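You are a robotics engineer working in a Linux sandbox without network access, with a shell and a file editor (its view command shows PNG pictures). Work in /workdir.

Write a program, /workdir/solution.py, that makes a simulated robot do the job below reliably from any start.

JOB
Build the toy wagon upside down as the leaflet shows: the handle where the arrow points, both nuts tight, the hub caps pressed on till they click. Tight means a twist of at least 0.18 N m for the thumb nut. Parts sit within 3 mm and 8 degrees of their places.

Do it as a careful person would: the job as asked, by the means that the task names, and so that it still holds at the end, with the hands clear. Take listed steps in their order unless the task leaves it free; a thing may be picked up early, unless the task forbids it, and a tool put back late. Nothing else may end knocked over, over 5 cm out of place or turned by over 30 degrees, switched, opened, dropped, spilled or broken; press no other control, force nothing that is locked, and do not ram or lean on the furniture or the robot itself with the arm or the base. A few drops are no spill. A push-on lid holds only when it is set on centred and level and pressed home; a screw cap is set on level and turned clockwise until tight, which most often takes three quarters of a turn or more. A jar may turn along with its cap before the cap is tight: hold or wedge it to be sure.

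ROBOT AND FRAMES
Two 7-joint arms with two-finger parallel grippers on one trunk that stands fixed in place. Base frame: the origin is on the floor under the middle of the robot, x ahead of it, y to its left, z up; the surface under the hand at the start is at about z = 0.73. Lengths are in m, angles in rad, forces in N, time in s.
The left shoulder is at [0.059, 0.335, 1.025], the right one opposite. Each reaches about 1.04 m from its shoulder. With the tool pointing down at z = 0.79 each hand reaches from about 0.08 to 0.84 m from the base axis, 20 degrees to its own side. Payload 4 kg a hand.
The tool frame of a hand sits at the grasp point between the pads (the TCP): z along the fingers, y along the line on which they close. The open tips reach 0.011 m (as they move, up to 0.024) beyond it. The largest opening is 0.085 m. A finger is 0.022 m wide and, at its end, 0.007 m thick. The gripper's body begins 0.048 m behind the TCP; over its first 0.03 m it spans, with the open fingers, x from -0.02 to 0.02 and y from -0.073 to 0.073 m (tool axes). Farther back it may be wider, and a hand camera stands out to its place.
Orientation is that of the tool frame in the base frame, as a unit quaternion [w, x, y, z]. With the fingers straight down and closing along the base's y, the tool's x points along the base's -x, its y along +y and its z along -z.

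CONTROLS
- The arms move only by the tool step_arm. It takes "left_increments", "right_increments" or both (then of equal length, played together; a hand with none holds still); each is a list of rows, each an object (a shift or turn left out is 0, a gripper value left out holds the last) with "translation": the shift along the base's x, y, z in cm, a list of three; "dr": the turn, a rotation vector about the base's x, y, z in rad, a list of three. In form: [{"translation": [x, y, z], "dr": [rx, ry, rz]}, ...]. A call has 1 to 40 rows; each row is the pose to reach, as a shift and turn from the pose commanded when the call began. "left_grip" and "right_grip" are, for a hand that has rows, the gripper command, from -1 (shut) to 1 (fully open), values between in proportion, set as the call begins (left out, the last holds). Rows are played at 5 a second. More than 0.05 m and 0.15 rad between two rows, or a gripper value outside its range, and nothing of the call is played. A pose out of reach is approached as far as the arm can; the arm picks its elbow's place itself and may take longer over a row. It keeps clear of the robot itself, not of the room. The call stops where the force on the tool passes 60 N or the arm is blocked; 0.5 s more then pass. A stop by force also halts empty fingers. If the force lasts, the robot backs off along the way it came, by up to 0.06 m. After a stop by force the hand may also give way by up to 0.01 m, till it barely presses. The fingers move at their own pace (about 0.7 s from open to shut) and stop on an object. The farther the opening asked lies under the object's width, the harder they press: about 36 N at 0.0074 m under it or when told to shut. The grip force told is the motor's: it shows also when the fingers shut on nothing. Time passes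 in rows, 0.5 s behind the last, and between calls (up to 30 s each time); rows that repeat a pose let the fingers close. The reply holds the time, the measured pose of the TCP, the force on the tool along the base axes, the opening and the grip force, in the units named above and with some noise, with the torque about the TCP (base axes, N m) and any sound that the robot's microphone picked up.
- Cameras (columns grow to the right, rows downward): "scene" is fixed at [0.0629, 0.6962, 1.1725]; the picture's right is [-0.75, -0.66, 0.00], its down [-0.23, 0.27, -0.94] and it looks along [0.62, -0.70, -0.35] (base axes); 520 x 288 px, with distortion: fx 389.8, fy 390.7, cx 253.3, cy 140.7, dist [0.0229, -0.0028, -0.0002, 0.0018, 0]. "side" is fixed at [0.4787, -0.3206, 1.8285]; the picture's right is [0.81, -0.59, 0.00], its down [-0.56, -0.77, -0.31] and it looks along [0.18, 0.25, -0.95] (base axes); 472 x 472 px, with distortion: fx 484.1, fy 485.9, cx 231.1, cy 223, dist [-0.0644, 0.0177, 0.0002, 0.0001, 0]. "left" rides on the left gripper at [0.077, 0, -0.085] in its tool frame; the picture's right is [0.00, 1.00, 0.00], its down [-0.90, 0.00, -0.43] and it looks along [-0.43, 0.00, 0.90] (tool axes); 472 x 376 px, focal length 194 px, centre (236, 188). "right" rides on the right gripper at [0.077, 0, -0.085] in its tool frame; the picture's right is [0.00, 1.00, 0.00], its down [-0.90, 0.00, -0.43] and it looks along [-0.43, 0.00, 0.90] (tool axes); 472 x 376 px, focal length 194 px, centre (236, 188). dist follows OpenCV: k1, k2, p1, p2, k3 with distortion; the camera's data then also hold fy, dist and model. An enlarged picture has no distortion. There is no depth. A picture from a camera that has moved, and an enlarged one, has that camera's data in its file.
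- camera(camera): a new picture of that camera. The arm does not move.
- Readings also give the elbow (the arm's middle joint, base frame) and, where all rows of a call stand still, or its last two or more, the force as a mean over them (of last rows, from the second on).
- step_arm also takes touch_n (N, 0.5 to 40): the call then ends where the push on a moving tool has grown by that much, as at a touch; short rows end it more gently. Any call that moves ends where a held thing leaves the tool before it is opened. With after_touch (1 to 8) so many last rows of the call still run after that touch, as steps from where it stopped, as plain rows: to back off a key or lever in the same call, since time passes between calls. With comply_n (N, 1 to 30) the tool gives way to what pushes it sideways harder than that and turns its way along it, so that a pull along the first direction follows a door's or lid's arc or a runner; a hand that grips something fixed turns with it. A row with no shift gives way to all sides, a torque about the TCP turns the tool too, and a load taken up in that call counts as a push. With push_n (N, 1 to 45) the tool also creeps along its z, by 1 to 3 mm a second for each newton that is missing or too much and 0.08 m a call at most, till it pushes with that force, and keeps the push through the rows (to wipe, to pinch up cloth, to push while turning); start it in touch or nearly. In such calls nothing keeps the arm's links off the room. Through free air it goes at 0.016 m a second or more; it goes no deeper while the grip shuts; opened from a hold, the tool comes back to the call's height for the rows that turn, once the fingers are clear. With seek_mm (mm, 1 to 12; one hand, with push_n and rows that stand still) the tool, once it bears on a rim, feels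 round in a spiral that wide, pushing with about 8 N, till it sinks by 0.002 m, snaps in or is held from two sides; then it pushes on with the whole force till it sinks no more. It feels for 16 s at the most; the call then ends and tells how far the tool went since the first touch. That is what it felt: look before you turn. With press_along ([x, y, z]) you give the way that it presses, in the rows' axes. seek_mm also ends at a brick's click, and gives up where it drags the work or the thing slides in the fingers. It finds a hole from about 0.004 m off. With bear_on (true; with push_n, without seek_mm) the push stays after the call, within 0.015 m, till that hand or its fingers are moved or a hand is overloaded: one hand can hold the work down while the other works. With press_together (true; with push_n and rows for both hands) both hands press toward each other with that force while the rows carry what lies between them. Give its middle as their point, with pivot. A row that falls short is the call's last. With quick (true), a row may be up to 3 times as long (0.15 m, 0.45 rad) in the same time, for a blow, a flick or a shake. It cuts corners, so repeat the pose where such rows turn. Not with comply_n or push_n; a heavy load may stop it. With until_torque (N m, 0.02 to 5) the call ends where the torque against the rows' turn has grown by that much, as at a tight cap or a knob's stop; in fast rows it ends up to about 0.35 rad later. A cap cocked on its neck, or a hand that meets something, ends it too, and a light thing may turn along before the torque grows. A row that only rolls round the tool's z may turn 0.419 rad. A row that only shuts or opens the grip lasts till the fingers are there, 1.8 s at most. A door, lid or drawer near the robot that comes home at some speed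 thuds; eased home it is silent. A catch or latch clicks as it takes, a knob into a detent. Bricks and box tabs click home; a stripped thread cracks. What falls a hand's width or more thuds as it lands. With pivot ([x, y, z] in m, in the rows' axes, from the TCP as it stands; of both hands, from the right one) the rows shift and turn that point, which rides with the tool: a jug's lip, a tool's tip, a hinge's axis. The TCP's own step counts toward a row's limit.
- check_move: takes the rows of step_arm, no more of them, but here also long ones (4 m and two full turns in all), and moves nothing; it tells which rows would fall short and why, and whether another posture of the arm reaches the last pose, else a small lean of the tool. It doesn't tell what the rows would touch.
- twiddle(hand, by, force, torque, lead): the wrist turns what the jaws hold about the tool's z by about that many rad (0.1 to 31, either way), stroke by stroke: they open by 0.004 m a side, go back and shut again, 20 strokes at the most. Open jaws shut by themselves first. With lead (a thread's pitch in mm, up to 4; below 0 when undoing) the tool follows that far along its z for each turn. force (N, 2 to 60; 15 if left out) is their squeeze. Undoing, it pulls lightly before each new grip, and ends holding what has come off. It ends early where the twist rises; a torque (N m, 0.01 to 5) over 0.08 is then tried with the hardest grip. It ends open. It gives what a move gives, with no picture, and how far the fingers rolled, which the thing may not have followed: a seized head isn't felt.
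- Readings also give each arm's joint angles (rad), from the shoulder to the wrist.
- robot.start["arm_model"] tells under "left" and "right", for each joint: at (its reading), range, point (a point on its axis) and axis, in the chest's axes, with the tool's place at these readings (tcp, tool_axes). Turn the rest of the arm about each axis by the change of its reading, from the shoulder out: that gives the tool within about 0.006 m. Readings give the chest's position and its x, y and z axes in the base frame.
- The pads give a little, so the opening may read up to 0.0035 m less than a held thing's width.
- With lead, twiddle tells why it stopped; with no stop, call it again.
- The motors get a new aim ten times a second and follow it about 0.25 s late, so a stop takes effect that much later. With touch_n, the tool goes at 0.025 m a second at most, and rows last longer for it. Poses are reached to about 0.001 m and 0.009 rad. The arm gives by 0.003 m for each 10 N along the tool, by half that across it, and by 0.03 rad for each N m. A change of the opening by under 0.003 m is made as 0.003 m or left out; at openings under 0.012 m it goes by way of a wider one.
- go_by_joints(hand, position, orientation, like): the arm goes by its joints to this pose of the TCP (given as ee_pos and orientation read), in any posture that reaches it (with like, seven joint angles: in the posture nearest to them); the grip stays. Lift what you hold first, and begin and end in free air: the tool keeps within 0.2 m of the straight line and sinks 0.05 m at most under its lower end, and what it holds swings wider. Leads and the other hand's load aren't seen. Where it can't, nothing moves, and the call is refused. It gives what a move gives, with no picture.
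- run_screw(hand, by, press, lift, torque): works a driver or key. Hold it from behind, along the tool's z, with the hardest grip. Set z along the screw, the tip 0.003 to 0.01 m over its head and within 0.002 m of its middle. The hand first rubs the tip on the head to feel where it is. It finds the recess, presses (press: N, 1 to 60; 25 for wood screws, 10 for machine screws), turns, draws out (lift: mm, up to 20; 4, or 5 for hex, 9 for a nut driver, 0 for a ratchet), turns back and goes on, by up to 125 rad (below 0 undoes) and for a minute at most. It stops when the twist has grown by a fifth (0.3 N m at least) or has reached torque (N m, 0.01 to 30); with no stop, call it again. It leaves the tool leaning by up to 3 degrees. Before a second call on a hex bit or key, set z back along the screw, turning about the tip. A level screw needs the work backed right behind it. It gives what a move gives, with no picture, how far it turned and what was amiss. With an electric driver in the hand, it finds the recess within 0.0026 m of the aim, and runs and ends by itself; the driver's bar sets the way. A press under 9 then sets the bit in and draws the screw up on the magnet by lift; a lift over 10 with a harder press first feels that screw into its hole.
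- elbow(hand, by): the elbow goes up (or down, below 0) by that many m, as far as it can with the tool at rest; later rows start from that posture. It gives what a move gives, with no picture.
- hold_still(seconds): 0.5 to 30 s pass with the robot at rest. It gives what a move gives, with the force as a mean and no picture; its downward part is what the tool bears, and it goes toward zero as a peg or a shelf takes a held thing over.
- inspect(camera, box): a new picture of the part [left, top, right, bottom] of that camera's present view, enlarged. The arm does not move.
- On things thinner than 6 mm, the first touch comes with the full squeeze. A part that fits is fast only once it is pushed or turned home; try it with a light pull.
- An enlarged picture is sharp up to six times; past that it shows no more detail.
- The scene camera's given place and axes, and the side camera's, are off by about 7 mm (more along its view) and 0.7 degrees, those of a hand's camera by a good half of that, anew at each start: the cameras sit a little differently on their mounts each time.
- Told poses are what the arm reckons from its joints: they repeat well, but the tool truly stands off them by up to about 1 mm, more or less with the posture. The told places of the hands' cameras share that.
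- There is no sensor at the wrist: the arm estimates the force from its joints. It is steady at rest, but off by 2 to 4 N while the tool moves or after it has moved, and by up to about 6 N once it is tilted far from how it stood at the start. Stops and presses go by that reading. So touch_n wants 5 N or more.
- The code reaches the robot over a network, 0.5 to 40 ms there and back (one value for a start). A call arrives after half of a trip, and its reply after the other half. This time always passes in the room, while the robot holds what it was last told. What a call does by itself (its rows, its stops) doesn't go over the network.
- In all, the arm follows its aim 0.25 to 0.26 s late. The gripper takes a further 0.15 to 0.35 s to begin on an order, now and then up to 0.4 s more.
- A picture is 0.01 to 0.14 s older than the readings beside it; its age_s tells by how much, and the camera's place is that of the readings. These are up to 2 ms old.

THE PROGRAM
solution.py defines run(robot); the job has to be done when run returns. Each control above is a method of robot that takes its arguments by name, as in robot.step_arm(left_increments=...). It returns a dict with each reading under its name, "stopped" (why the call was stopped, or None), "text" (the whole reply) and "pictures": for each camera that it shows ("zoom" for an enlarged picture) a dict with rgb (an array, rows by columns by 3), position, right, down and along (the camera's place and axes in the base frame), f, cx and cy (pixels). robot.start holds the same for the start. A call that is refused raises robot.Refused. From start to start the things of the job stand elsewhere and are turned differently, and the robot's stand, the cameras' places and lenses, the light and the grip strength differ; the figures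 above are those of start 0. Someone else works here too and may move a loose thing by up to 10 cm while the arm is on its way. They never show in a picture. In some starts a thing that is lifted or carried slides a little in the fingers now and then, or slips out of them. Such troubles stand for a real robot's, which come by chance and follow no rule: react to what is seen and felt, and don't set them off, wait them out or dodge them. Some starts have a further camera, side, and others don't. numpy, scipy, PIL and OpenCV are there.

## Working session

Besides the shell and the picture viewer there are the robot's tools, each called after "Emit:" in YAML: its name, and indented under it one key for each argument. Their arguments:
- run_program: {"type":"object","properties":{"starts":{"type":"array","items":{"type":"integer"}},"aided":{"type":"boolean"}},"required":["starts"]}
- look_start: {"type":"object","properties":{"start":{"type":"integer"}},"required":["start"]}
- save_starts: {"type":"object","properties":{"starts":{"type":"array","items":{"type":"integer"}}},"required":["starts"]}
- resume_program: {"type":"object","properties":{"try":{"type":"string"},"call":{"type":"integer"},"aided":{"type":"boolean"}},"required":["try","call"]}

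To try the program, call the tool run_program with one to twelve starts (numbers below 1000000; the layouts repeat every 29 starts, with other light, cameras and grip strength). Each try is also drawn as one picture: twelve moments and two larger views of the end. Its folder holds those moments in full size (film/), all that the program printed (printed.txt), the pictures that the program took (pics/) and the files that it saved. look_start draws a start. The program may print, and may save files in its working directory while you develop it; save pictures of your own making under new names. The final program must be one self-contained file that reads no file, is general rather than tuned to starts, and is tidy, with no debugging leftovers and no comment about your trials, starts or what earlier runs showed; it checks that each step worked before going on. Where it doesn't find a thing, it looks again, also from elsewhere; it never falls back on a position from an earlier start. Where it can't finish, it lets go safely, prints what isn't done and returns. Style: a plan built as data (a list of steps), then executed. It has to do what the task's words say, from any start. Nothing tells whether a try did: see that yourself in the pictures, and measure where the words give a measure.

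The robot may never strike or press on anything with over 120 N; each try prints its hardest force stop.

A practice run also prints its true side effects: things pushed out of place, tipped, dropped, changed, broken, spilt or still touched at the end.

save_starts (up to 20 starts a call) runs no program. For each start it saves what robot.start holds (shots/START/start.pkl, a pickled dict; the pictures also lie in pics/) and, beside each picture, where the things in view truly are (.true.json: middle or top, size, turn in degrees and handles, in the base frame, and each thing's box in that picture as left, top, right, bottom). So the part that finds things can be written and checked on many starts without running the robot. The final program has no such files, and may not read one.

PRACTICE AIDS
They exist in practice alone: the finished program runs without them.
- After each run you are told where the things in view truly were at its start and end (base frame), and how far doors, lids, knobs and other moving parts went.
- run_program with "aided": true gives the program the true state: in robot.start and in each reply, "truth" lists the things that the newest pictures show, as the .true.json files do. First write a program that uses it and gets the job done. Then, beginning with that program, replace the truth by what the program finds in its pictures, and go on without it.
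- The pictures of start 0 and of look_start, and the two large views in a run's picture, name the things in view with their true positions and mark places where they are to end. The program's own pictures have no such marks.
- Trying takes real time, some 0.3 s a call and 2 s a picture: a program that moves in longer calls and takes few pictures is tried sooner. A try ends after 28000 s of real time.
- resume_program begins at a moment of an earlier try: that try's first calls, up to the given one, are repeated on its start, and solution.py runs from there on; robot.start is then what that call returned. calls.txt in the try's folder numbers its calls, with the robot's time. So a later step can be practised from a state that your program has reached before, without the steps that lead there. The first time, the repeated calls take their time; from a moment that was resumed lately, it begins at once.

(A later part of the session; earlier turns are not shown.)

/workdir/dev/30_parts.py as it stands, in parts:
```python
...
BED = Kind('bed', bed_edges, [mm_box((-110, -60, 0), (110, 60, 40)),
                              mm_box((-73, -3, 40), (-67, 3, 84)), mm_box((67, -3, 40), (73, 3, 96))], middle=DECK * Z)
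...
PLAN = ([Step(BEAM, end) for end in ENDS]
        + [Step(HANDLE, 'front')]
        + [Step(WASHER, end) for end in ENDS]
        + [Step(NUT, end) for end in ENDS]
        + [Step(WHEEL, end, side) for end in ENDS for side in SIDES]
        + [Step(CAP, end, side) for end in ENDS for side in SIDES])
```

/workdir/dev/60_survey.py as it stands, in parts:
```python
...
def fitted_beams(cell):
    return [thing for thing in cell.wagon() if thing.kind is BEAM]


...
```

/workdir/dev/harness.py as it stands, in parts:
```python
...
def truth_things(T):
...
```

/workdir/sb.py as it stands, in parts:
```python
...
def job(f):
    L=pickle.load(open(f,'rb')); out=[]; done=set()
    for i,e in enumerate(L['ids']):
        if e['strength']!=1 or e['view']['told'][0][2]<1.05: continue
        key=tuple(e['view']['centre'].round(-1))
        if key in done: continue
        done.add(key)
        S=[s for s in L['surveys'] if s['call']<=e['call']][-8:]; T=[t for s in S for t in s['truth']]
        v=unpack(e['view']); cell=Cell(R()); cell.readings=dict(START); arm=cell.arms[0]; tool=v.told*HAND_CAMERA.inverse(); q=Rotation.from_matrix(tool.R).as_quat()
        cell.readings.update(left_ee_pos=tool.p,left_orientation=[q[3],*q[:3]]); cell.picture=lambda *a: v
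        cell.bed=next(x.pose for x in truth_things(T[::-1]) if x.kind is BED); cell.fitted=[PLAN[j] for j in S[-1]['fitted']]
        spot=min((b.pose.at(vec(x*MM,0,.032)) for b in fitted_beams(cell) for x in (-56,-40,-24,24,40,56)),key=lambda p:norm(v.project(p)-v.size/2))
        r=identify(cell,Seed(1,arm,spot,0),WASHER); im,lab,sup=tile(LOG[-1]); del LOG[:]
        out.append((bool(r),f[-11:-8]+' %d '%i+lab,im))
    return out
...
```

```bash
cd /workdir && cat dev/50_cell.py dev/60_survey.py
```

```text
# ---------------------------------------------------------------- the work cell

ON_TABLE = vec(6 * MM, 6 * MM, 0.4 * MM, 0.004, 0.004, 0.1)   # how far off a thing on the table may be
LEANING = vec(6 * MM, 6 * MM, 3 * MM, 0.1, 0.1, 0.1)          # the same for one that may lean on something
GOOD_FIT = 0.62                                               # least share of edge points that must agree


def gap_to(thing, cloud, enough=0.03):
    """The least gap between a thing and a cloud of points, up to enough."""
    near = cloud[np.linalg.norm(cloud - thing.middle, axis=1) < thing.kind.radius + enough]
    return min([box.distance(near).min() for box in thing.boxes if len(near)] + [enough])


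class Cell:
    """The robot, and what it knows of the things on the table."""

    def __init__(self, robot):
        self.robot, self.readings = robot, robot.start
        self.arms = [Arm(self, name) for name in SIDES]
        self.bed = None
        self.things = []   # loose parts and fixtures
        self.misses = []   # things that were not there when a hand came for them
        self.fitted = []   # steps whose part is on the wagon
        self.fast = set()  # steps whose nut was felt to be tight, or whose cap was heard to click
        self.clicks = 0

    def call(self, name, **arguments):
        try:
            self.readings = getattr(self.robot, name)(**arguments)
        except self.robot.Refused as refusal:
            raise Trouble(f'the robot refused: {refusal}') from None
        self.clicks += any(word in str(self.readings.get('heard')) for word in ('snap', 'click'))
        for arm in self.arms:
            if arm.load and (arm.opening < arm.width - 5 * MM or 'left the tool' in str(self.readings['stopped'])):
                kind, arm.load = arm.load.kind, None
                raise Trouble(f'the {kind.name} slipped out of the fingers')
        return self.readings

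    def other(self, arm):
        return self.arms[arm is self.arms[0]]

    def wagon(self):
        return [Thing(BED, self.bed)] + [Thing(step.kind, self.bed * step.slot) for step in self.fitted] if self.bed else []

    def cloud(self, but=None):
        return np.concatenate([np.zeros((1, 3))] + [thing.cloud for thing in self.wagon() + self.things if thing is not but])

    def room(self, arm, tool, cloud):
        """The least gap that the hand and its load would have at a pose."""
        gap = clearance(tool, arm.opening, cloud)
        if arm.load:
            load = Thing(arm.load.kind, tool * arm.load.pose)
            gap = min(gap, gap_to(load, cloud), load.cloud[:, 2].min() - TABLE)
        return gap

    def travel(self, arm, target):
        """Goes up, across and down to a pose, no higher than it takes to clear everything."""
        cloud, start = np.concatenate([self.cloud(), self.other(arm).cloud]), arm.pose
        for height in np.arange(min(start.p[2], target.p[2]), 1.1, 0.01):
            up, over = (pose.shifted(max(height - pose.p[2], 0) * Z) for pose in (start, target))
            if all(self.room(arm, pose, cloud) > 10 * MM for pose in [up] + arm.path(up, over, 0.012)):
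                break
        if up.p[2] > start.p[2]:
            arm.move(up, 0.1)
        arm.move(over)
        if over.p[2] > target.p[2]:
            arm.move(target, 0.1)

    def park(self, arm):
        if self.bed and not arm.is_at(arm.park):
            self.travel(arm, arm.park)
        arm.straighten()

    def screens(self, arm, tool):
        """What may hide things from the hand's camera."""
        boxes = finger_boxes(arm.opening) + [PALM] + (arm.load.boxes if arm.load else [])
        return [box.grown(1.5 * MM).moved(tool) for box in boxes]

    def neighbours(self, thing):
        """The bulk of the other things that stand near a thing."""
        others = [other for other in self.wagon() + self.things
                  if (other.kind is thing.kind) * 0.012 <= norm(other.middle - thing.middle) < other.kind.radius + 0.12]
        return [box for other in others for box in other.boxes]

    def in_sight(self, arm, tool, points, boxes):
        """The share of points that the hand's camera would show from a tool pose, past some boxes."""
        arm.lens.camera, arm.lens.screens = tool * HAND_CAMERA, self.screens(arm, tool) + boxes
        return float(np.mean(arm.lens.shows(points)))

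    def picture(self, arm, points, margin, boxes=()):
        view = arm.look(points, margin=margin)
        view.screens = self.screens(arm, arm.pose) + list(boxes)
        return view


def flat(pose):
    """The nearest pose that stands on the table."""
    return upright(vec(*pose.p[:2], TABLE), pose.yaw)


def own_spread(kind, spread, R=np.eye(3)):
    """How far a part may be off along and about its own axes, from a spread along the axes that R takes it to.
    A round part's turn about its axis can't be seen, so it is not fitted."""
    spread = np.sqrt(spread.reshape(2, 3) ** 2 @ R ** 2).ravel()
    return spread * (1, 1, 1, 1, 1, 1e-3) if kind.drum is not None else spread


def lying_spread(kind, pose):
    settled = kind is not WHEEL and np.abs(angle_between(pose.z, Z) - vec(*kind.tilts)).min() < 0.03
    return own_spread(kind, ON_TABLE if settled else LEANING, pose.R)


def outline_points(shape, pose):
    return pose.at(np.concatenate([edge.points for edge in shape(Z)]))


# Views of the arrow that tell a camera's mount error: heading, lean, up and side, for the left hand.
CALIBRATION = [(0.35, 0.3, 0.1, 0.45), (0.35, 0.0, 0.55, 0.45), (-0.8, 0.3, 0.55, -0.45),
               (-1.57, 0.7, 0.1, -0.45), (-2.4, 0.0, 0.1, -0.45), (-2.4, 0.0, 0.55, 0.0)]
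APART = [vec(x, 0, z) for z in (0, 0.02, 0.04) for x in (0, -0.02, -0.04, -0.06)]


def calibrate(cell, arm):
    """Finds how the hand's camera truly sits on its mount, from several views of the bed's arrow."""
    views, matches = [], []
    for heading, lean, up, side in CALIBRATION:
        tool = arm.aimed_at(cell.bed.at(DECK * Z), heading * arm.side, lean, 0.2, up, side * arm.side)
        tool = next((pose for pose in (tool.shifted(shift) for shift in APART)
                     if arm.ease(pose) > 0 and cell.room(arm, pose, cell.cloud()) > 20 * MM), None)
        if tool is None:
            continue
        cell.travel(arm, tool)
        view = cell.picture(arm, cell.bed.at(ARROW), 18 * MM)
        fit = fit_shape([view], bed_edges, cell.bed, vec(0.01, 0.01, 0.01, 0.02, 0.02, 0.05), 18 * MM)
        if fit.support > 0.7 and fit.count > 60:
            views.append(view)
            matches.append(match_edges(view, bed_edges, fit.pose, 3))
    if len(views) < 5:
        raise Trouble(f'the {arm.name} camera got too few views of the arrow')

    def bed_at(x):
        return cell.bed.nudged(vec(x[6], x[7], 0, 0, 0, x[8]))

    def errors(x):
        own = x[9:].reshape(-1, 4)   # each view's own small shift, and its glare
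        return np.concatenate([misfit(view, match, bed_at(x), glare, view.told.nudged(x[:6]).shifted(shift)) * match.found
                               for view, match, (*shift, glare) in zip(views, matches, own)]
                              + [0.7 * (own / vec(0.3 * MM, 0.3 * MM, 0.3 * MM, GLARE)).ravel()])

    x = least_squares(errors, np.zeros(9 + 4 * len(views)), x_scale='jac', loss='soft_l1').x
    if np.abs(x[9:].reshape(-1, 4)[:, :3]).max() > 2.5 * MM:
        raise Trouble('the bed moved while it was being looked at')
    arm.mount, arm.calibrated, cell.bed = x[:6], True, bed_at(x)


# ---------------------------------------------------------------- finding things

# How a kind of thing shows from above: its colour, the length and width of that patch, and how many there are.
Look = namedtuple('Look', 'kind colour length width stock')
# A patch of a thing's colour: how full it is, whose camera saw it, where the ray through it meets the table,
# and the direction of its length.
Seed = namedtuple('Seed', 'strength arm spot yaw')

BED_LOOK = Look(BED, 'arrow', 70 * MM, 28 * MM, 1)
LOOKS = [Look(WHEEL, 'tyre and hub', 62 * MM, 62 * MM, 4), Look(HANDLE, 'wood', 156 * MM, 25 * MM, 1),
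         Look(BEAM, 'wood', 132 * MM, 27 * MM, 2), Look(CAP, 'red', 22 * MM, 22 * MM, 4),
         Look(RACK, 'warm', 120 * MM, 52 * MM, 2), Look(STAND, 'warm', 90 * MM, 39 * MM, 1),
         Look(NUT, 'warm', 27 * MM, 27 * MM, 2), Look(WASHER, 'ring', 22 * MM, 22 * MM, 2)]
LOOKOUTS = [vec(0.1, -0.13, 0), vec(0.15, 0.1, 0), vec(-0.07, 0.08, 0)]   # from where the left hand parks
SLOPES = (-0.6, -0.45, -0.3, -0.15, 0.15, 0.3, 0.45, 0.6)   # of a long part with one end on something
SURE_FIT = 0.77


def rings(rgb, radius):
    """For each pixel, how much it looks like the middle of a ring: an even face, unlike its hole and its surroundings."""
    def around(share):
        return np.stack([cv2.warpAffine(rgb, np.column_stack([np.eye(2), share * radius * way]), rgb.shape[1::-1])
                         for way in circle(1.0, 0.0, None, count=12).points[:, :2]])

    face = around(0.6).mean(axis=0)
    hole, uneven, outside = (np.linalg.norm(around(share) - face, axis=-1) for share in (0.2, 0.6, 1.35))
    rim = np.tanh(np.minimum(outside[:6], outside[6:]) / 20).mean(axis=0)
    return 2 * rim * np.tanh(hole.mean(axis=0) / 50) / (1 + uneven.mean(axis=0) / 15)


def enclosed(mask):
    """A mask with its holes and bays filled in."""
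    return cv2.morphologyEx(mask.astype(np.uint8), cv2.MORPH_CLOSE, np.ones((35, 35), np.uint8)) > 0


def overview(arm):
    """A wide picture of the table, and masks of the colours in it."""
    left = 56 + 35 * arm.side
    view = arm.look(box=[left, 0, left + 360, 287])
    pixels = np.stack(np.meshgrid(*map(np.arange, view.size)), axis=-1)
    x, y, _ = np.moveaxis(view.on_level(pixels, TABLE), -1, 0)
    table = (x > TABLE_EDGE - 0.02) & (np.abs(y) < TABLE_SIDE)
    table &= ~view.covered([box.grown(2 * MM).moved(arm.pose) for box in finger_boxes(arm.opening)])
    balance = 150 / np.median(view.rgb[table], axis=0)
    arm.gain = arm.gain * balance
    view.rgb *= balance
    rgb = cv2.GaussianBlur(view.rgb, (0, 0), 0.6)
    hue, saturation, value = cv2.split(cv2.cvtColor(rgb, cv2.COLOR_RGB2HSV))
    vivid = (saturation > 0.28) & (saturation * value > 20)
    warm, green = vivid & (hue > 14) & (hue < 68), vivid & (hue > 90) & (hue < 180)
    black = (saturation < 0.4) & (value < 62) & table
    off_deck = cv2.dilate(green.astype(np.uint8), None) == 0
    masks = {'arrow': enclosed(green) & ~vivid & (value > 130), 'tyre and hub': black | enclosed(black) & ~vivid & (value > 180),
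             'wood': warm & (value > 150), 'red': vivid & ((hue < 14) | (hue > 335)), 'warm': warm,
             'ring': rings(rgb, WASHER.drum[0] * view.f / (view.camera.p[2] - TABLE)) * off_deck}
    return view, {colour: mask * table for colour, mask in masks.items()}


def seeds(arm, view, mask, look):
    """The patches in a mask that fill the outline of a kind of thing, and not the band round it."""
    scale = view.f / (view.camera.p[2] - TABLE - 0.015)
    reach = int((0.55 * look.length + 0.012) * scale)
    u, v = np.mgrid[-reach:reach + 1, -reach:reach + 1][::-1] / scale
    ways = [level(angle)[:2] for angle in np.arange(36 if look.length > look.width else 1) * np.pi / 36]
    scores = []
    for c, s in ways:
        box = np.maximum(np.abs(u * c + v * s) - look.length / 2, np.abs(v * c - u * s) - look.width / 2)
        out = box if len(ways) > 1 else np.hypot(u, v) - look.width / 2
        inside, band = out < 0, (out > 0) & (out < 9 * MM)
        kernel = inside / inside.sum() - band / band.sum()
        scores.append(mask if look.colour == 'ring' else
                      cv2.filter2D(mask.astype(np.float32), -1, kernel, borderType=cv2.BORDER_CONSTANT))
    best, apart = cv2.GaussianBlur(np.max(scores, axis=0), (0, 0), 1), int(look.width * scale) | 1
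    found = []
    for row, column in np.argwhere((best > 0.2) & (best == cv2.dilate(best, np.ones((apart, apart), np.uint8)))):
        way = ways[np.argmax([score[row, column] for score in scores])]
        spot, along = view.on_level(vec(column, row) + [(0, 0), way], TABLE)
        found.append(Seed(best[row, column] - 0.5 * norm((spot - view.camera.p)[:2]), arm, spot, bearing(along - spot)))
    return found


def on_ray(seed, height):
    """Where a thing at a height would be to show as a seed."""
    eye = (seed.arm.pose * HAND_CAMERA).p
    return seed.spot + (eye - seed.spot) * (height - seed.spot[2]) / (eye[2] - seed.spot[2])


def likely_poses(seed, kind, tilt, floor=TABLE, slope=0.0):
    """Groups of like poses in which a thing would show as a seed."""
    if kind.drum is None:
        drift = np.tan(slope) * (on_ray(seed, 1) - on_ray(seed, 0))
        fans = [bearing(level(seed.yaw + end) + drift) + np.arange(-3, 4) * 0.04 for end in (0, np.pi)]
    else:
        fans = [[0.0]] if abs(np.sin(tilt)) < 0.1 else np.arange(36).reshape(6, 6) * np.pi / 18
    spot = on_ray(seed, kind.resting(seed.spot, tilt, 0, floor, slope).at(kind.middle)[2])
    return [[kind.resting(spot, tilt, yaw, floor, slope) for yaw in fan] for fan in fans]


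def fitted_beams(cell):
    return [thing for thing in cell.wagon() if thing.kind is BEAM]


def lies(cell, seed, kind):
    """How a thing can lie at a seed, on the table or on what else is there: its tilts, each with its floor."""
    things = cell.wagon() + cell.things
    shelves = [box for thing in things if kind in HOLDS and thing.kind in (BED, RACK, STAND) for box in thing.boxes
               if box.high[2] <= DECK and box.distance(on_ray(seed, TABLE + box.high[2])) < MM]
    top = TABLE + max((box.high[2] for box in shelves), default=0)
    bottom = TABLE + max((box.high[2] for box in shelves if box.low[2] == 0), default=0)   # past rails and ridges
    if kind is WASHER and not any(box.distance(on_ray(seed, top)) < kind.radius and box.corners()[:, 2].max() > top + MM
                                  for thing in things for box in thing.boxes):
        ways = [(0.0, top)]   # there is nothing for it to lean on
    else:
        ways = [(tilt, top if abs(np.sin(tilt)) < 0.1 else bottom) for tilt in kind.tilts]
    foot = on_ray(seed, BEAM_TOP + kind.middle[2]) - kind.middle[2] * Z
    perched = kind in SMALL and any(beam.boxes[0].distance(foot) < 8 * MM for beam in fitted_beams(cell))
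    return ways + [(tilt, BEAM_TOP) for tilt in kind.tilts if perched]


def identify(cell, seed, kind):
    """Looks closely at a seed; returns the thing of that kind if it is there, however it lies, or None."""
    def shape(eye):
        return ragged(kind.edges(eye), (0.3 * MM + 0.006 * kind.radius) * (kind is not BED))

    def unusual(fit):
        return abs(angle_between(fit.pose.z, Z) - kind.tilts[0]) > 0.1

    def rating(fit):
        return fit.merit - {NUT: 6, CAP: 10}.get(kind, 16) * unusual(fit)

    def raised(pose, by):
        ray = pose.at(kind.middle) - view.camera.p
        return pose.shifted(ray * by / ray[2])

    def slid(group):
        pose = slide_to_edges(view, shape, group, 7 * MM + 0.08 * max(np.ptp(points, axis=0)))
        return raised(pose, group[0].p[2] - pose.p[2])

    def best_of(groups):
        fit = max((fit_shape([view], shape, prior, lying_spread(kind, prior), 0) for prior in map(slid, groups)), key=rating)
        return max(fit, fit_shape([view], shape, fit.pose, lying_spread(kind, fit.pose), 10 * MM), key=rating)

    ways = lies(cell, seed, kind)
    groups = [group for way in ways for group in likely_poses(seed, kind, *way)]
    points = np.concatenate([outline_points(kind.edges, pose) for group in groups for pose in group[::6]])
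    margin = (10 + 12 * (kind in (BEAM, HANDLE))) * MM
    view = cell.picture(seed.arm, points, margin, [] if kind is BED else cell.neighbours(Thing(kind, groups[0][0])))
    fit = best_of(groups)
    others = []
    if kind in HOLDS and kind is not NUT and len(groups) > 1:
        others.append(fit_shape([view], shape, fit.pose, own_spread(kind, LEANING, fit.pose.R), 0))
    if kind in (BEAM, HANDLE) and fit.support < 0.95 and seed.strength > 0.3:
        others.append(best_of([group for tilt, slope in product(kind.tilts, SLOPES)
                               for group in likely_poses(seed, kind, tilt, slope=slope)]))
    fit = max((other for other in others if other.support > max(fit.support + 0.1, 0.85)), key=rating, default=fit)
    thing = Thing(kind, raised(fit.pose, max(TABLE - fit.pose.at(kind.cloud)[:, 2].min(), 0)), seed)
    doubt = 0.05 * unusual(fit) + 0.2 * sum(miss.kind is kind and norm(miss.middle - thing.middle) < 0.015 for miss in cell.misses)
    shown = fit.count / sum(edge.facing.sum() for edge in shape(fit.pose.local(view.camera.p)))
    return thing if fit.support > SURE_FIT + doubt and shown > 0.35 + 0.25 * (kind in SMALL and unusual(fit)) else None


def find_leaflet(sights):
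    """The leaflet stands behind the parts, its foot a long, straight, white edge; returns a list of it, or none."""
    spots = vec(*product(np.arange(0.8, 1.12, 0.004), np.arange(-0.24, 0.25, 0.02), [TABLE]))
    foot = np.stack([np.linspace(vec(side, -0.2, 0), vec(side, 0.2, 0), 30) for side in (5 * MM, -5 * MM)])
    best, found = 0.85, []
    for yaw in np.arange(-0.4, 0.41, 0.02):
        points, steps = spots[:, None] + Pose(R=turn(yaw * Z)).at(foot)[:, None], []
        for view, _ in sights.values():
            paper, table = view.sample('light', view.project(points))
            steps.append(np.tanh((paper - table) / 30) * (paper > 160) * (table > 90) * view.shows(points[0]))
        scores = np.max(steps, axis=0).mean(axis=1)
        if scores.max() > best:
            best, found = scores.max(), [Thing(LEAFLET, upright(spots[scores.argmax()], yaw))]
    return found


def locate_bed(cell, sights):
    """Finds the bed's arrow with each camera, and notes by how much the two disagree; tells whether it did."""
    seen = {}
    for arm, (view, masks) in sights.items():
        for seed in sorted(seeds(arm, view, masks['arrow'], BED_LOOK), key=lambda seed: -seed.strength)[:2]:
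            bed = identify(cell, seed, BED)
            if bed:
                seen[arm] = bed.pose
                break
    if seen:
        cell.bed = flat(upright(np.mean([pose.p - arm.bias for arm, pose in seen.items()], axis=0),
                                bearing(sum(pose.x for pose in seen.values()))))
    for arm, pose in seen.items():
        arm.bias = pose.p - cell.bed.p
    return bool(seen)


def missing(cell, look):
    return look.stock - sum(thing.kind is look.kind for thing in cell.wagon() + cell.things)


def locate_things(cell, sights, look, known):
    """Adds the things of one kind to the cell; those that show just as before need no closer look."""
    explained = [box.grown(3 * MM) for thing in cell.wagon() + cell.things for box in thing.boxes
                 if thing.kind is not BED and {thing.kind, look.kind} not in ({STAND, WASHER}, {RACK, WHEEL}, {BEAM, CAP})]
    patches = [seed for arm, (view, masks) in sights.items()
               for seed in seeds(arm, view, masks[look.colour] * ~view.covered(explained), look)]
    cell.things += [thing for thing in known if thing.kind is look.kind and thing.seed and any(
        thing.seed.arm is seed.arm and norm(thing.seed.spot - seed.spot) < 3 * MM
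        and abs(np.sin(thing.seed.yaw - seed.yaw)) < 0.1 for seed in patches)]
    for seed in sorted(patches, key=lambda seed: -seed.strength)[:3 * look.stock + 2]:
        eye = sights[seed.arm][0].camera.p
        taken = [box for thing in cell.things if thing.kind is look.kind for box in thing.boxes]
        if missing(cell, look) > 0 and not any(box.grown(3 * MM).hides(eye, seed.spot) for box in taken):
            cell.things += filter(None, [identify(cell, seed, look.kind)])
    if look.kind not in HOLDS:   # a fixture stays where it is, also when it no longer shows well
        cell.things += [thing for thing in known if thing.kind is look.kind and not any(
            other.kind is look.kind and norm(other.middle - thing.middle) < 0.04 for other in cell.things)][:missing(cell, look)]


def search_beams(cell, look):
    """Looks for a missing nut or washer along the tops of the fitted beams, where its colour doesn't give it away."""
    for beam, x in product(fitted_beams(cell), (-56, -40, -24, 24, 40, 56)):
        spot = beam.pose.at(vec(x * MM, 0, BEAM_HEIGHT) + look.kind.middle)
        if missing(cell, look) > 0 and all(norm(thing.middle - spot) > 0.025 for thing in cell.things):
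            arm = min(cell.arms, key=lambda arm: norm(arm.pose.p - spot))
            cell.things += filter(None, [identify(cell, Seed(1, arm, spot, 0), look.kind)])


def lookouts(cell):
    """Brings both hands to one lookout after the other, the first being where they park."""
    for arm in cell.arms:
        cell.park(arm)
    yield
    for shift in LOOKOUTS:
        for arm in cell.arms:
            arm.move(arm.park.shifted(shift * (1, arm.side, 1)))
        yield


def survey(cell):
    """Finds the bed and the things on the table from the parked hands, and from other places while one is missing."""
    looks = LOOKS if all(arm.calibrated for arm in cell.arms) else []
    known, bed_found = cell.things, False
    for count, _ in enumerate(lookouts(cell)):
        sights = {arm: overview(arm) for arm in cell.arms}
        if count == 0:
            cell.things = [thing for thing in known if thing.kind is LEAFLET]
        if not any(thing.kind is LEAFLET for thing in cell.things):
            cell.things += find_leaflet(sights)
        bed_found = bed_found or locate_bed(cell, sights)
        for look in looks:
            if missing(cell, look) > 0:
                locate_things(cell, sights, look, [] if count else known)
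        if bed_found and cell.things and not any(missing(cell, look) > 0 for look in looks):
            break
    for arm in cell.arms:
        cell.park(arm)
    if not bed_found:
        raise Trouble("the bed's arrow is not in sight")
    for look in looks:
        if look.kind in (WASHER, NUT):
            search_beams(cell, look)
```

```bash
cd /workdir && python - <<'E'
s=open('sb.py').read()
s=s.replace("cell.bed=next(x.pose for x in truth_things(T[::-1]) if x.kind is BED); cell.fitted=[PLAN[j] for j in S[-1]['fitted']]",
"if not S: continue\n        cell.bed=next((x.pose for x in truth_things(T[::-1]) if x.kind is BED),None); cell.fitted=[PLAN[j] for j in S[-1]['fitted']]\n        if not cell.bed or not fitted_beams(cell): continue")
open('sb.py','w').write(s)
E
time timeout 570 python sb.py
```

```text
23 of 211 ['154 61 OK s1.00 0.89/57 t0.0', '166 124 OK s1.00 0.83/63 t0.4', '166 139 OK s1.00 0.87/67 t0.4', '166 145 OK s1.00 0.91/64 t0.4', '166 146 OK s1.00 0.89/74 t0.5', '166 163 OK s1.00 0.82/62 t0.4', '166 167 OK s1.00 0.86/71 t0.4', '166 168 OK s1.00 0.94/65 t0.4', '166 190 OK s1.00 0.91/69 t0.4', '166 215 OK s1.00 0.89/73 t0.5', '166 319 OK s1.00 0.83/53 t0.4', '166 334 OK s1.00 0.83/70 t0.4', '166 354 OK s1.00 0.85/71 t0.4', '168 82 OK s1.00 0.87/63 t0.4', '168 83 OK s1.00 0.93/40 t0.0', '170 147 OK s1.00 0.90/70 t0.4', '170 148 OK s1.00 0.84/70 t0.4', '170 149 OK s1.00 0.89/70 t0.4', '170 178 OK s1.00 0.87/60 t0.4', '170 184 OK s1.00 0.85/66 t0.4', '170 199 OK s1.00 0.88/58 t0.4', '170 362 OK s1.00 0.89/70 t0.4', '170 363 OK s1.00 0.88/72 t0.4']
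real	2m16.735s
user	3m28.915s
sys	0m2.024s
```

```bash
cd /workdir && cat dev/70_planner.py dev/90_run.py
```

```text
# ---------------------------------------------------------------- choosing grasps

CLEAR = 6 * MM        # how far each finger stands off a part before it is gripped
LEAD_IN = 13 * MM     # how far before its bolt or axle a part is lined up

# The tool's pose in a part's frame, the part's width there, how little that hold is liked, whether the part
# can be fitted in it or only carried, how far the fingers then sink along its z, to bear on what is there,
# and how wide they are open as they come.
Hold = namedtuple('Hold', 'tool width cost fits sink span')
# An arm takes a thing (posed as it is to be held) in a hold and brings it to a target pose.
Transfer = namedtuple('Transfer', 'score arm thing pose hold target')


def pinch(spot, lean, width, cost=0.0, heading=0.0, deeper=0.0, sink=0.0):
    """A hold that puts the lowest end of the fingers at a spot (mm)."""
    R = tool_axes(heading, lean)
    toe = vec(-PAD * np.clip(lean / 0.5, -1, 1), 0, tip_depth(width * MM) - deeper * MM)
    sunk = (PAD - abs(toe[0])) * abs(np.sin(lean))
    return Hold(Pose(vec(*spot) * MM + sunk * Z - R @ toe, R), width * MM, cost, True, sink * MM,
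                width * MM + 2 * CLEAR)


def carrying(holds, frame=Pose()):
    """The same holds for carrying only, if they are given in a frame that the part has when it lies some other way."""
    return [hold._replace(tool=frame * hold.tool, fits=False) for hold in holds]


def tumbled(kind):
    """Holds for carrying a nut or a cap that stands on its head or lies on its side."""
    radius, _, height = kind.drum / MM
    on_head = TURNING[kind] + [pinch((0, 0, 2), lean, 2 * radius) for lean in (0.0, 0.6)]
    on_side = [pinch((0, 0, 2), lean, width, 1, k * np.pi / 2)
               for lean in (0.0, 0.5, 0.8) for k, width in enumerate(2 * (2 * radius, height))]
    return (carrying(on_head, Pose(mm(0, 0, height), turn(np.pi * Y)))
            + carrying(on_side, Pose(mm(-radius, 0, height / 2), turn(np.pi / 2 * Y))))


def cramped(holds):
    """The same holds for a part that has little room: with the fingers less open, and a little off its middle."""
    return [hold._replace(tool=hold.tool.shifted(off * hold.tool.x), span=hold.width + CLEAR)
            for hold in holds for off in (0, -5 * MM, 5 * MM)]


BOLT_HOLDS = [pinch((0, 0, 50), lean, 6, 0.3 * lean, k * np.pi / 6) for lean in (0.0, 0.4, 0.75) for k in range(12)]
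WAGON_HOLDS = [pinch((x, 0, 10), lean, 24, lean, heading) for x in (-38, 38) for lean in (0.0, 0.4) for heading in (0, np.pi)]
# Holds that leave the hand room both before and after a quarter turn of a part that has fallen over.
TURNING = {
    BEAM: [pinch((0, y * side, 31.5), lean, 38, 2, side * np.pi / 2, sink=2)   # by the two ribs
           for lean, y in ((1.05, -1), (-0.5, 8.3)) for side in (1, -1)],
    NUT: [pinch((x, 0, 1.2), lean, 27.6, 1) for lean, x in ((1.05, 0.8), (-0.5, 6.9))],
    WHEEL: [pinch((0, 0, -7.5), lean, 58, 1, deeper=1) for lean in (0.8, 1.05, -0.5)],
    CAP: [pinch((x, 0, 1), lean, 22, 1) for lean, x in ((1.05, -1.3), (-0.5, 9.3))],
}
HOLDS = {
    BEAM: [pinch((x, 0, 7), lean, 24, abs(lean - 0.74) + abs(x) / 60)
           for lean in (0.74, 0.45, 0.95, 0.0) for x in (0, -22, 22)]
          + carrying(TURNING[BEAM])
          + carrying([pinch((x * np.cos(heading), 0, 5), lean, 30, 1, heading)
                      for lean, x in ((0, 0), (0.3, -30), (0.7, -36)) for heading in (0, np.pi)],
                     Pose(mm(0, -12, 15), turn(-np.pi / 2 * X))),
    HANDLE: [pinch((42, 0, 1.2), lean, 24, abs(lean - 0.4)) for lean in (0.4, 0.65, 0.0)]
            + carrying([pinch((x, 0, 1.2), lean, 24, 0.2, heading)
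                        for x in (80, 110) for lean in (0.0, 0.74) for heading in (0, np.pi)])
            + carrying([pinch((150, y * side, 1), lean, 11.5, 0.5, side * np.pi / 2) for side in (1, -1)
                        for lean, y in ((0.15, -29), (0.3, -31.5), (0.45, -33), (0.6, -30.5), (0.75, -26.5),
                                        (0.3, 23), (0.5, 22), (0.75, 25))]),
    WASHER: [pinch((0, 0, -2.4), lean, 22.6, abs(lean - 0.6)) for lean in (0.6, 0.74, 0.45, 0.9, 0.25)]
            + [pinch((0, 0, 1.4), lean, 22.6, 2 + lean, sink=2.4) for lean in (0.0, 0.45, 0.6, 0.74)],
    NUT: [pinch((0, 0, 4.5), 0.0, 27.6)]
         + carrying(TURNING[NUT] + [pinch((0, 0, 2), lean, 27.6) for lean in (0.5, 0.8)]) + tumbled(NUT),
    WHEEL: [pinch((0, 0, -11), -np.pi / 2, 58, deeper=10)]
           + carrying(TURNING[WHEEL] + [pinch((0, 0, -7.5), lean, 58, 0.5) for lean in (-1.1, 0.0, 0.4)]),
    CAP: [pinch((0, 0, 2), 0.78, 22), pinch((0, 0, 2), 0.5, 22, 0.3)]
         + carrying(TURNING[CAP] + [pinch((0, 0, 1.5), 0.0, 22)]) + tumbled(CAP),
}


def twins(kind, pose, flips=True):
    """All poses in which a part of this kind looks the same."""
    count = 36 if kind.drum is not None else 2 if kind is BEAM else 1
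    sides = [pose] + [pose.nudged(vec(0, 0, 0, np.pi, 0, 0))] * (flips and kind is WHEEL)
    return [side.nudged(vec(0, 0, 0, 0, 0, 2 * np.pi * k / count)) for side in sides for k in range(count)]


def best_pose(arm, hold, poses, cloud, ways):
    """Of some poses of a part, the one that suits the arm best, with its score; the hand must also
    have room with the part shifted by each of ways."""
    rated = []
    for pose in poses:
        tool = pose * hold.tool
        ease = arm.ease(tool)
        if ease > 0:
            across = max(0, -arm.side * tool.p[1] - 0.06)
            rated.append((ease - abs(tool.y[2]) - 0.1 * abs(arm.wrist_joints(tool)[2]) - 4 * across, pose, tool))
    best = (-np.inf, None)
    for score, pose, tool in sorted(rated, key=lambda entry: -entry[0]):
        if score + 1 <= best[0]:
            break
        tools = [tool.shifted(way) for way in ways]
        gap = min([clearance(t, hold.span, cloud) for t in tools] + [clearance(tool, hold.width, cloud)])
        if gap > 1.2 * MM and all(arm.ease(t) > 0 for t in tools):
            best = max(best, (score + min(gap / (8 * MM), 1), pose), key=lambda entry: entry[0])
    return best


UPWARD = [h * Z for h in (0.0, 0.02, 0.045)]


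def takes(cell, thing, arm, hold, cloud=None):
    """The best way for an arm to take a thing in a hold: its score, and the thing's pose for it."""
    return best_pose(arm, hold, twins(thing.kind, thing.pose), cell.cloud(thing) if cloud is None else cloud, UPWARD)


def fittings(cell, step, part=None):
    """The ways in which a part can be brought to a step's place: score, arm, hold and the part's pose."""
    slot, cloud = cell.bed * step.slot, cell.cloud(part)
    poses = twins(step.kind, slot.shifted(step.drop * slot.z), flips=False)
    ways = [t * (step.travel + LEAD_IN - step.drop) * slot.z for t in (0, 0.5, 1)]
    found = []
    for arm, hold in product(cell.arms, HOLDS[step.kind]):
        if hold.fits and step.side in (None, arm.name):
            score, pose = best_pose(arm, hold, poses, cloud, ways)
            if pose is not None:
                found.append((score - hold.cost, arm, hold, pose.shifted(-step.drop * slot.z)))
    return found


def direct_transfer(cell, thing, ways):
    """The best transfer of a thing by one of these ways, or None."""
    transfers = []
    for score, arm, hold, target in ways:
        taking, pose = takes(cell, thing, arm, hold)
        if pose is not None:
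            transfers.append(Transfer(score + taking - 10 * norm(thing.middle - target.p), arm, thing, pose, hold, target))
    return max(transfers, key=lambda transfer: transfer.score, default=None)


def allows(kind, hold, tilt):
    """Whether the table leaves a hand room for a hold on a part that lies at a tilt."""
    tools = [twin * hold.tool for twin in twins(kind, kind.resting(vec(0, 0), tilt, 0))]
    return any(tool.z[2] < -0.35 and clearance(tool, hold.span, np.zeros((0, 3))) > MM for tool in tools)


SIDINGS = [vec(x, y, 0) for x in (0, -0.025, 0.04) for y in (0, -0.035, 0.035, -0.06, 0.06, -0.085, 0.085)]
SPOTS = [vec(x, side * y) for x in np.arange(0.53, 0.8, 0.03) for y in np.arange(0.14, 0.48, 0.03) for side in (1, -1)]


def staging_transfer(cell, thing, holds, tilt, next_holds, keep_out):
    """A transfer that lays a thing at a tilt on a free spot nearby, where it can be taken in one of next_holds."""
    kind, cloud = thing.kind, cell.cloud(thing)
    grasps = [(arm, hold, *takes(cell, thing, arm, hold, cloud))
              for hold in holds if allows(kind, hold, tilt) for arm in cell.arms]
    grasps = sorted([grasp for grasp in grasps if grasp[3] is not None], key=lambda g: g[1].cost - g[2])[:4]
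    spots = sorted(SPOTS, key=lambda spot: norm(spot - thing.middle[:2])) if grasps else []
    yaws = np.arange(12 if tilt or kind.drum is None else 1) * np.pi / 6
    for (room, least), spot, yaw in product(((35 * MM, 1.7), (20 * MM, 1.3), (12 * MM, 0.3)), spots, yaws):
        there = Thing(kind, kind.resting(spot, tilt, yaw))
        if there.cloud[:, 0].min() < TABLE_EDGE + 0.02 or gap_to(there, cloud, room) < room or intrudes(there, keep_out):
            continue
        for arm, hold, _, pose in grasps:
            score, target = best_pose(arm, hold, twins(kind, there.pose), cloud, UPWARD)
            if score > least and any(takes(cell, there, *then, cloud)[0] > least for then in next_holds):
                return Transfer(score, arm, thing, pose, hold, target)
    return None


def better_place(cell, parts, holds, next_holds, keep_out):
    """A transfer after which one of some parts can be taken in one of next_holds or, failing that, be turned over."""
    kind = parts[0].kind
    aims = [(kind.tilts[0], next_holds)]
    if kind in TURNING:
        aims.append((kind.tilts[1], list(product(cell.arms, TURNING[kind]))))
    return next(filter(None, (staging_transfer(cell, part, holds, *aim, keep_out) for aim in aims for part in parts)), None)


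def haulage(cell, goal):
    """A transfer that slides the wagon, held by a beam, till its bed has a pose; or None."""
    slot, cloud = cell.fitted[0].slot, cell.cloud()
    beam, transfers = Thing(BEAM, cell.bed * slot), []
    for arm, hold in product(cell.arms, WAGON_HOLDS):
        ease = min(arm.ease((bed * slot * hold.tool).shifted(way)) for bed in (cell.bed, goal) for way in UPWARD)
        if ease > 0 and clearance(beam.pose * hold.tool, hold.span, cloud) > 3 * MM:
            transfers.append(Transfer(ease - hold.cost, arm, beam, beam.pose, hold, goal * slot))
    return max(transfers, key=lambda transfer: transfer.score, default=None)


def making_room(cell, part):
    """A transfer that slides the wagon off a part that it hems in, without running into anything; or None."""
    wagon = np.concatenate([thing.cloud for thing in cell.wagon()])
    shadow = wagon * (1, 1, 0) + part.middle[2] * Z

    def free(shift):
        return all(gap_to(thing, wagon + t * shift) > min(gap_to(thing, wagon), 5 * MM) - 2 * MM
                   for thing in cell.things for t in (0.25, 0.5, 0.75, 1))

    shifts = [shift for shift in SIDINGS if cell.fitted and gap_to(part, shadow + shift) > max(gap_to(part, shadow), 0) + 5 * MM]
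    shifts.sort(key=lambda shift: 0.2 * norm(shift) - gap_to(part, shadow + shift, 0.05))
    return next(filter(None, (haulage(cell, cell.bed.shifted(shift)) for shift in shifts if free(shift))), None)


def intrudes(thing, boxes):
    return any(box.distance(thing.cloud).min() < 0 for box in boxes)


# ---------------------------------------------------------------- the job

ATTEMPTS = 7


def clear_way(cell):
    """Moves aside what lies where the bed has to go."""
    sweep = [BED.boxes[0].grown(12 * MM).moved(pose) for _, way in tows(cell.bed) for pose in way]
    room = sweep + wagon_room(WORKPLACE)

    def aside(thing):
        holds = [(arm, hold) for arm, hold in product(cell.arms, HOLDS[thing.kind])
                 if arm.side * thing.middle[1] >= 0 and hold.fits and (hold.sink or hold.cost < 0.1)]
        return better_place(cell, [thing], HOLDS[thing.kind], holds, room)

    for _ in range(8):
        in_way = [thing for thing in cell.things if thing.kind in (WASHER, NUT, CAP) and intrudes(thing, room)
                  or thing.kind in (BEAM, HANDLE) and intrudes(thing, sweep)]
        transfer = next(filter(None, map(aside, in_way)), None)
        if transfer is None:
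            return
        carry_out(cell, transfer)
        survey(cell)


def prepare(cell):
    """Sees to it that the cameras are calibrated and that the bed is where both hands reach all of it."""
    for arm in cell.arms:
        if not arm.calibrated:
            calibrate(cell, arm)
            survey(cell)
    for _ in range(4):
        if bed_in_reach(cell.bed, 1.6 if cell.fitted else 1.0):
            return
        clear_way(cell)
        if cell.fitted:
            haul(cell, haulage(cell, WORKPLACE))
        else:
            slide_bed(cell, tows(cell.bed)[0][0])


def recover(cell):
    """Puts back what is held, frees the fingers and parks both arms."""
    for arm in cell.arms:
        if arm.load:
            with suppress(Trouble):
                tool = arm.source * arm.load.pose.inverse()
                cell.travel(arm, tool.shifted(25 * MM * Z))
                arm.creep(tool, touch=6)
        arm.load = None
        with suppress(Trouble):
            if not arm.is_at(arm.park):
                if arm.opening > 2 * MM and arm.reading('gripper_force') > 10:
                    arm.grip(min(arm.opening + 2 * CLEAR, OPEN))
                arm.play([arm.pose.shifted(k * 0.015 * Z) for k in (1, 2, 3)])
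    for arm in cell.arms:
        try:
            cell.park(arm)
        except Trouble:
            with suppress(Trouble):
                arm.play(arm.path(arm.pose, Pose(arm.park.p, arm.pose.R), 0.04))
                arm.straighten()


def review(cell, step):
    """Brings the list of fitted parts in line with what shows of a step's part; returns its pose there, or None."""
    pose = examine(cell, step)
    if (pose is None) == (step in cell.fitted):
        cell.fitted = [other for other in cell.fitted if other != step] + [step] * (pose is not None)
        cell.fast.discard(step)
        survey(cell)
    return pose


def accomplish(cell, step):
    """Does a step and checks it, with a new look and a new try after any trouble."""
    for attempt in range(ATTEMPTS + 1):
        try:
            if attempt or cell.bed is None:
                survey(cell)
            prepare(cell)
            pose = review(cell, step) if attempt else None
            if is_home(cell, step, pose):
                return
            if attempt < ATTEMPTS:
                fit_part(cell, step) if pose is None else mend(cell, step, pose)
        except (Trouble, ValueError) as trouble:   # the latter from a picture that can't be fitted
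            print(f'Trouble with the {step}: {trouble}.')
            recover(cell)


def confirmed(cell, step):
    """Whether a step is seen to hold at the end; a beam and its washer are hidden by then, under their nut."""
    with suppress(Trouble):
        return step in cell.fitted and (step.kind in (BEAM, WASHER) or is_home(cell, step, examine(cell, step)))
    return False


def run(robot):
    cell = Cell(robot)
    for step in PLAN:
        accomplish(cell, step)
        if step not in cell.fitted:
            break
    undone = [str(step) for step in PLAN if not confirmed(cell, step)]
    print(f"Not done: {', '.join(undone)}." if undone else 'The wagon is built.')
```

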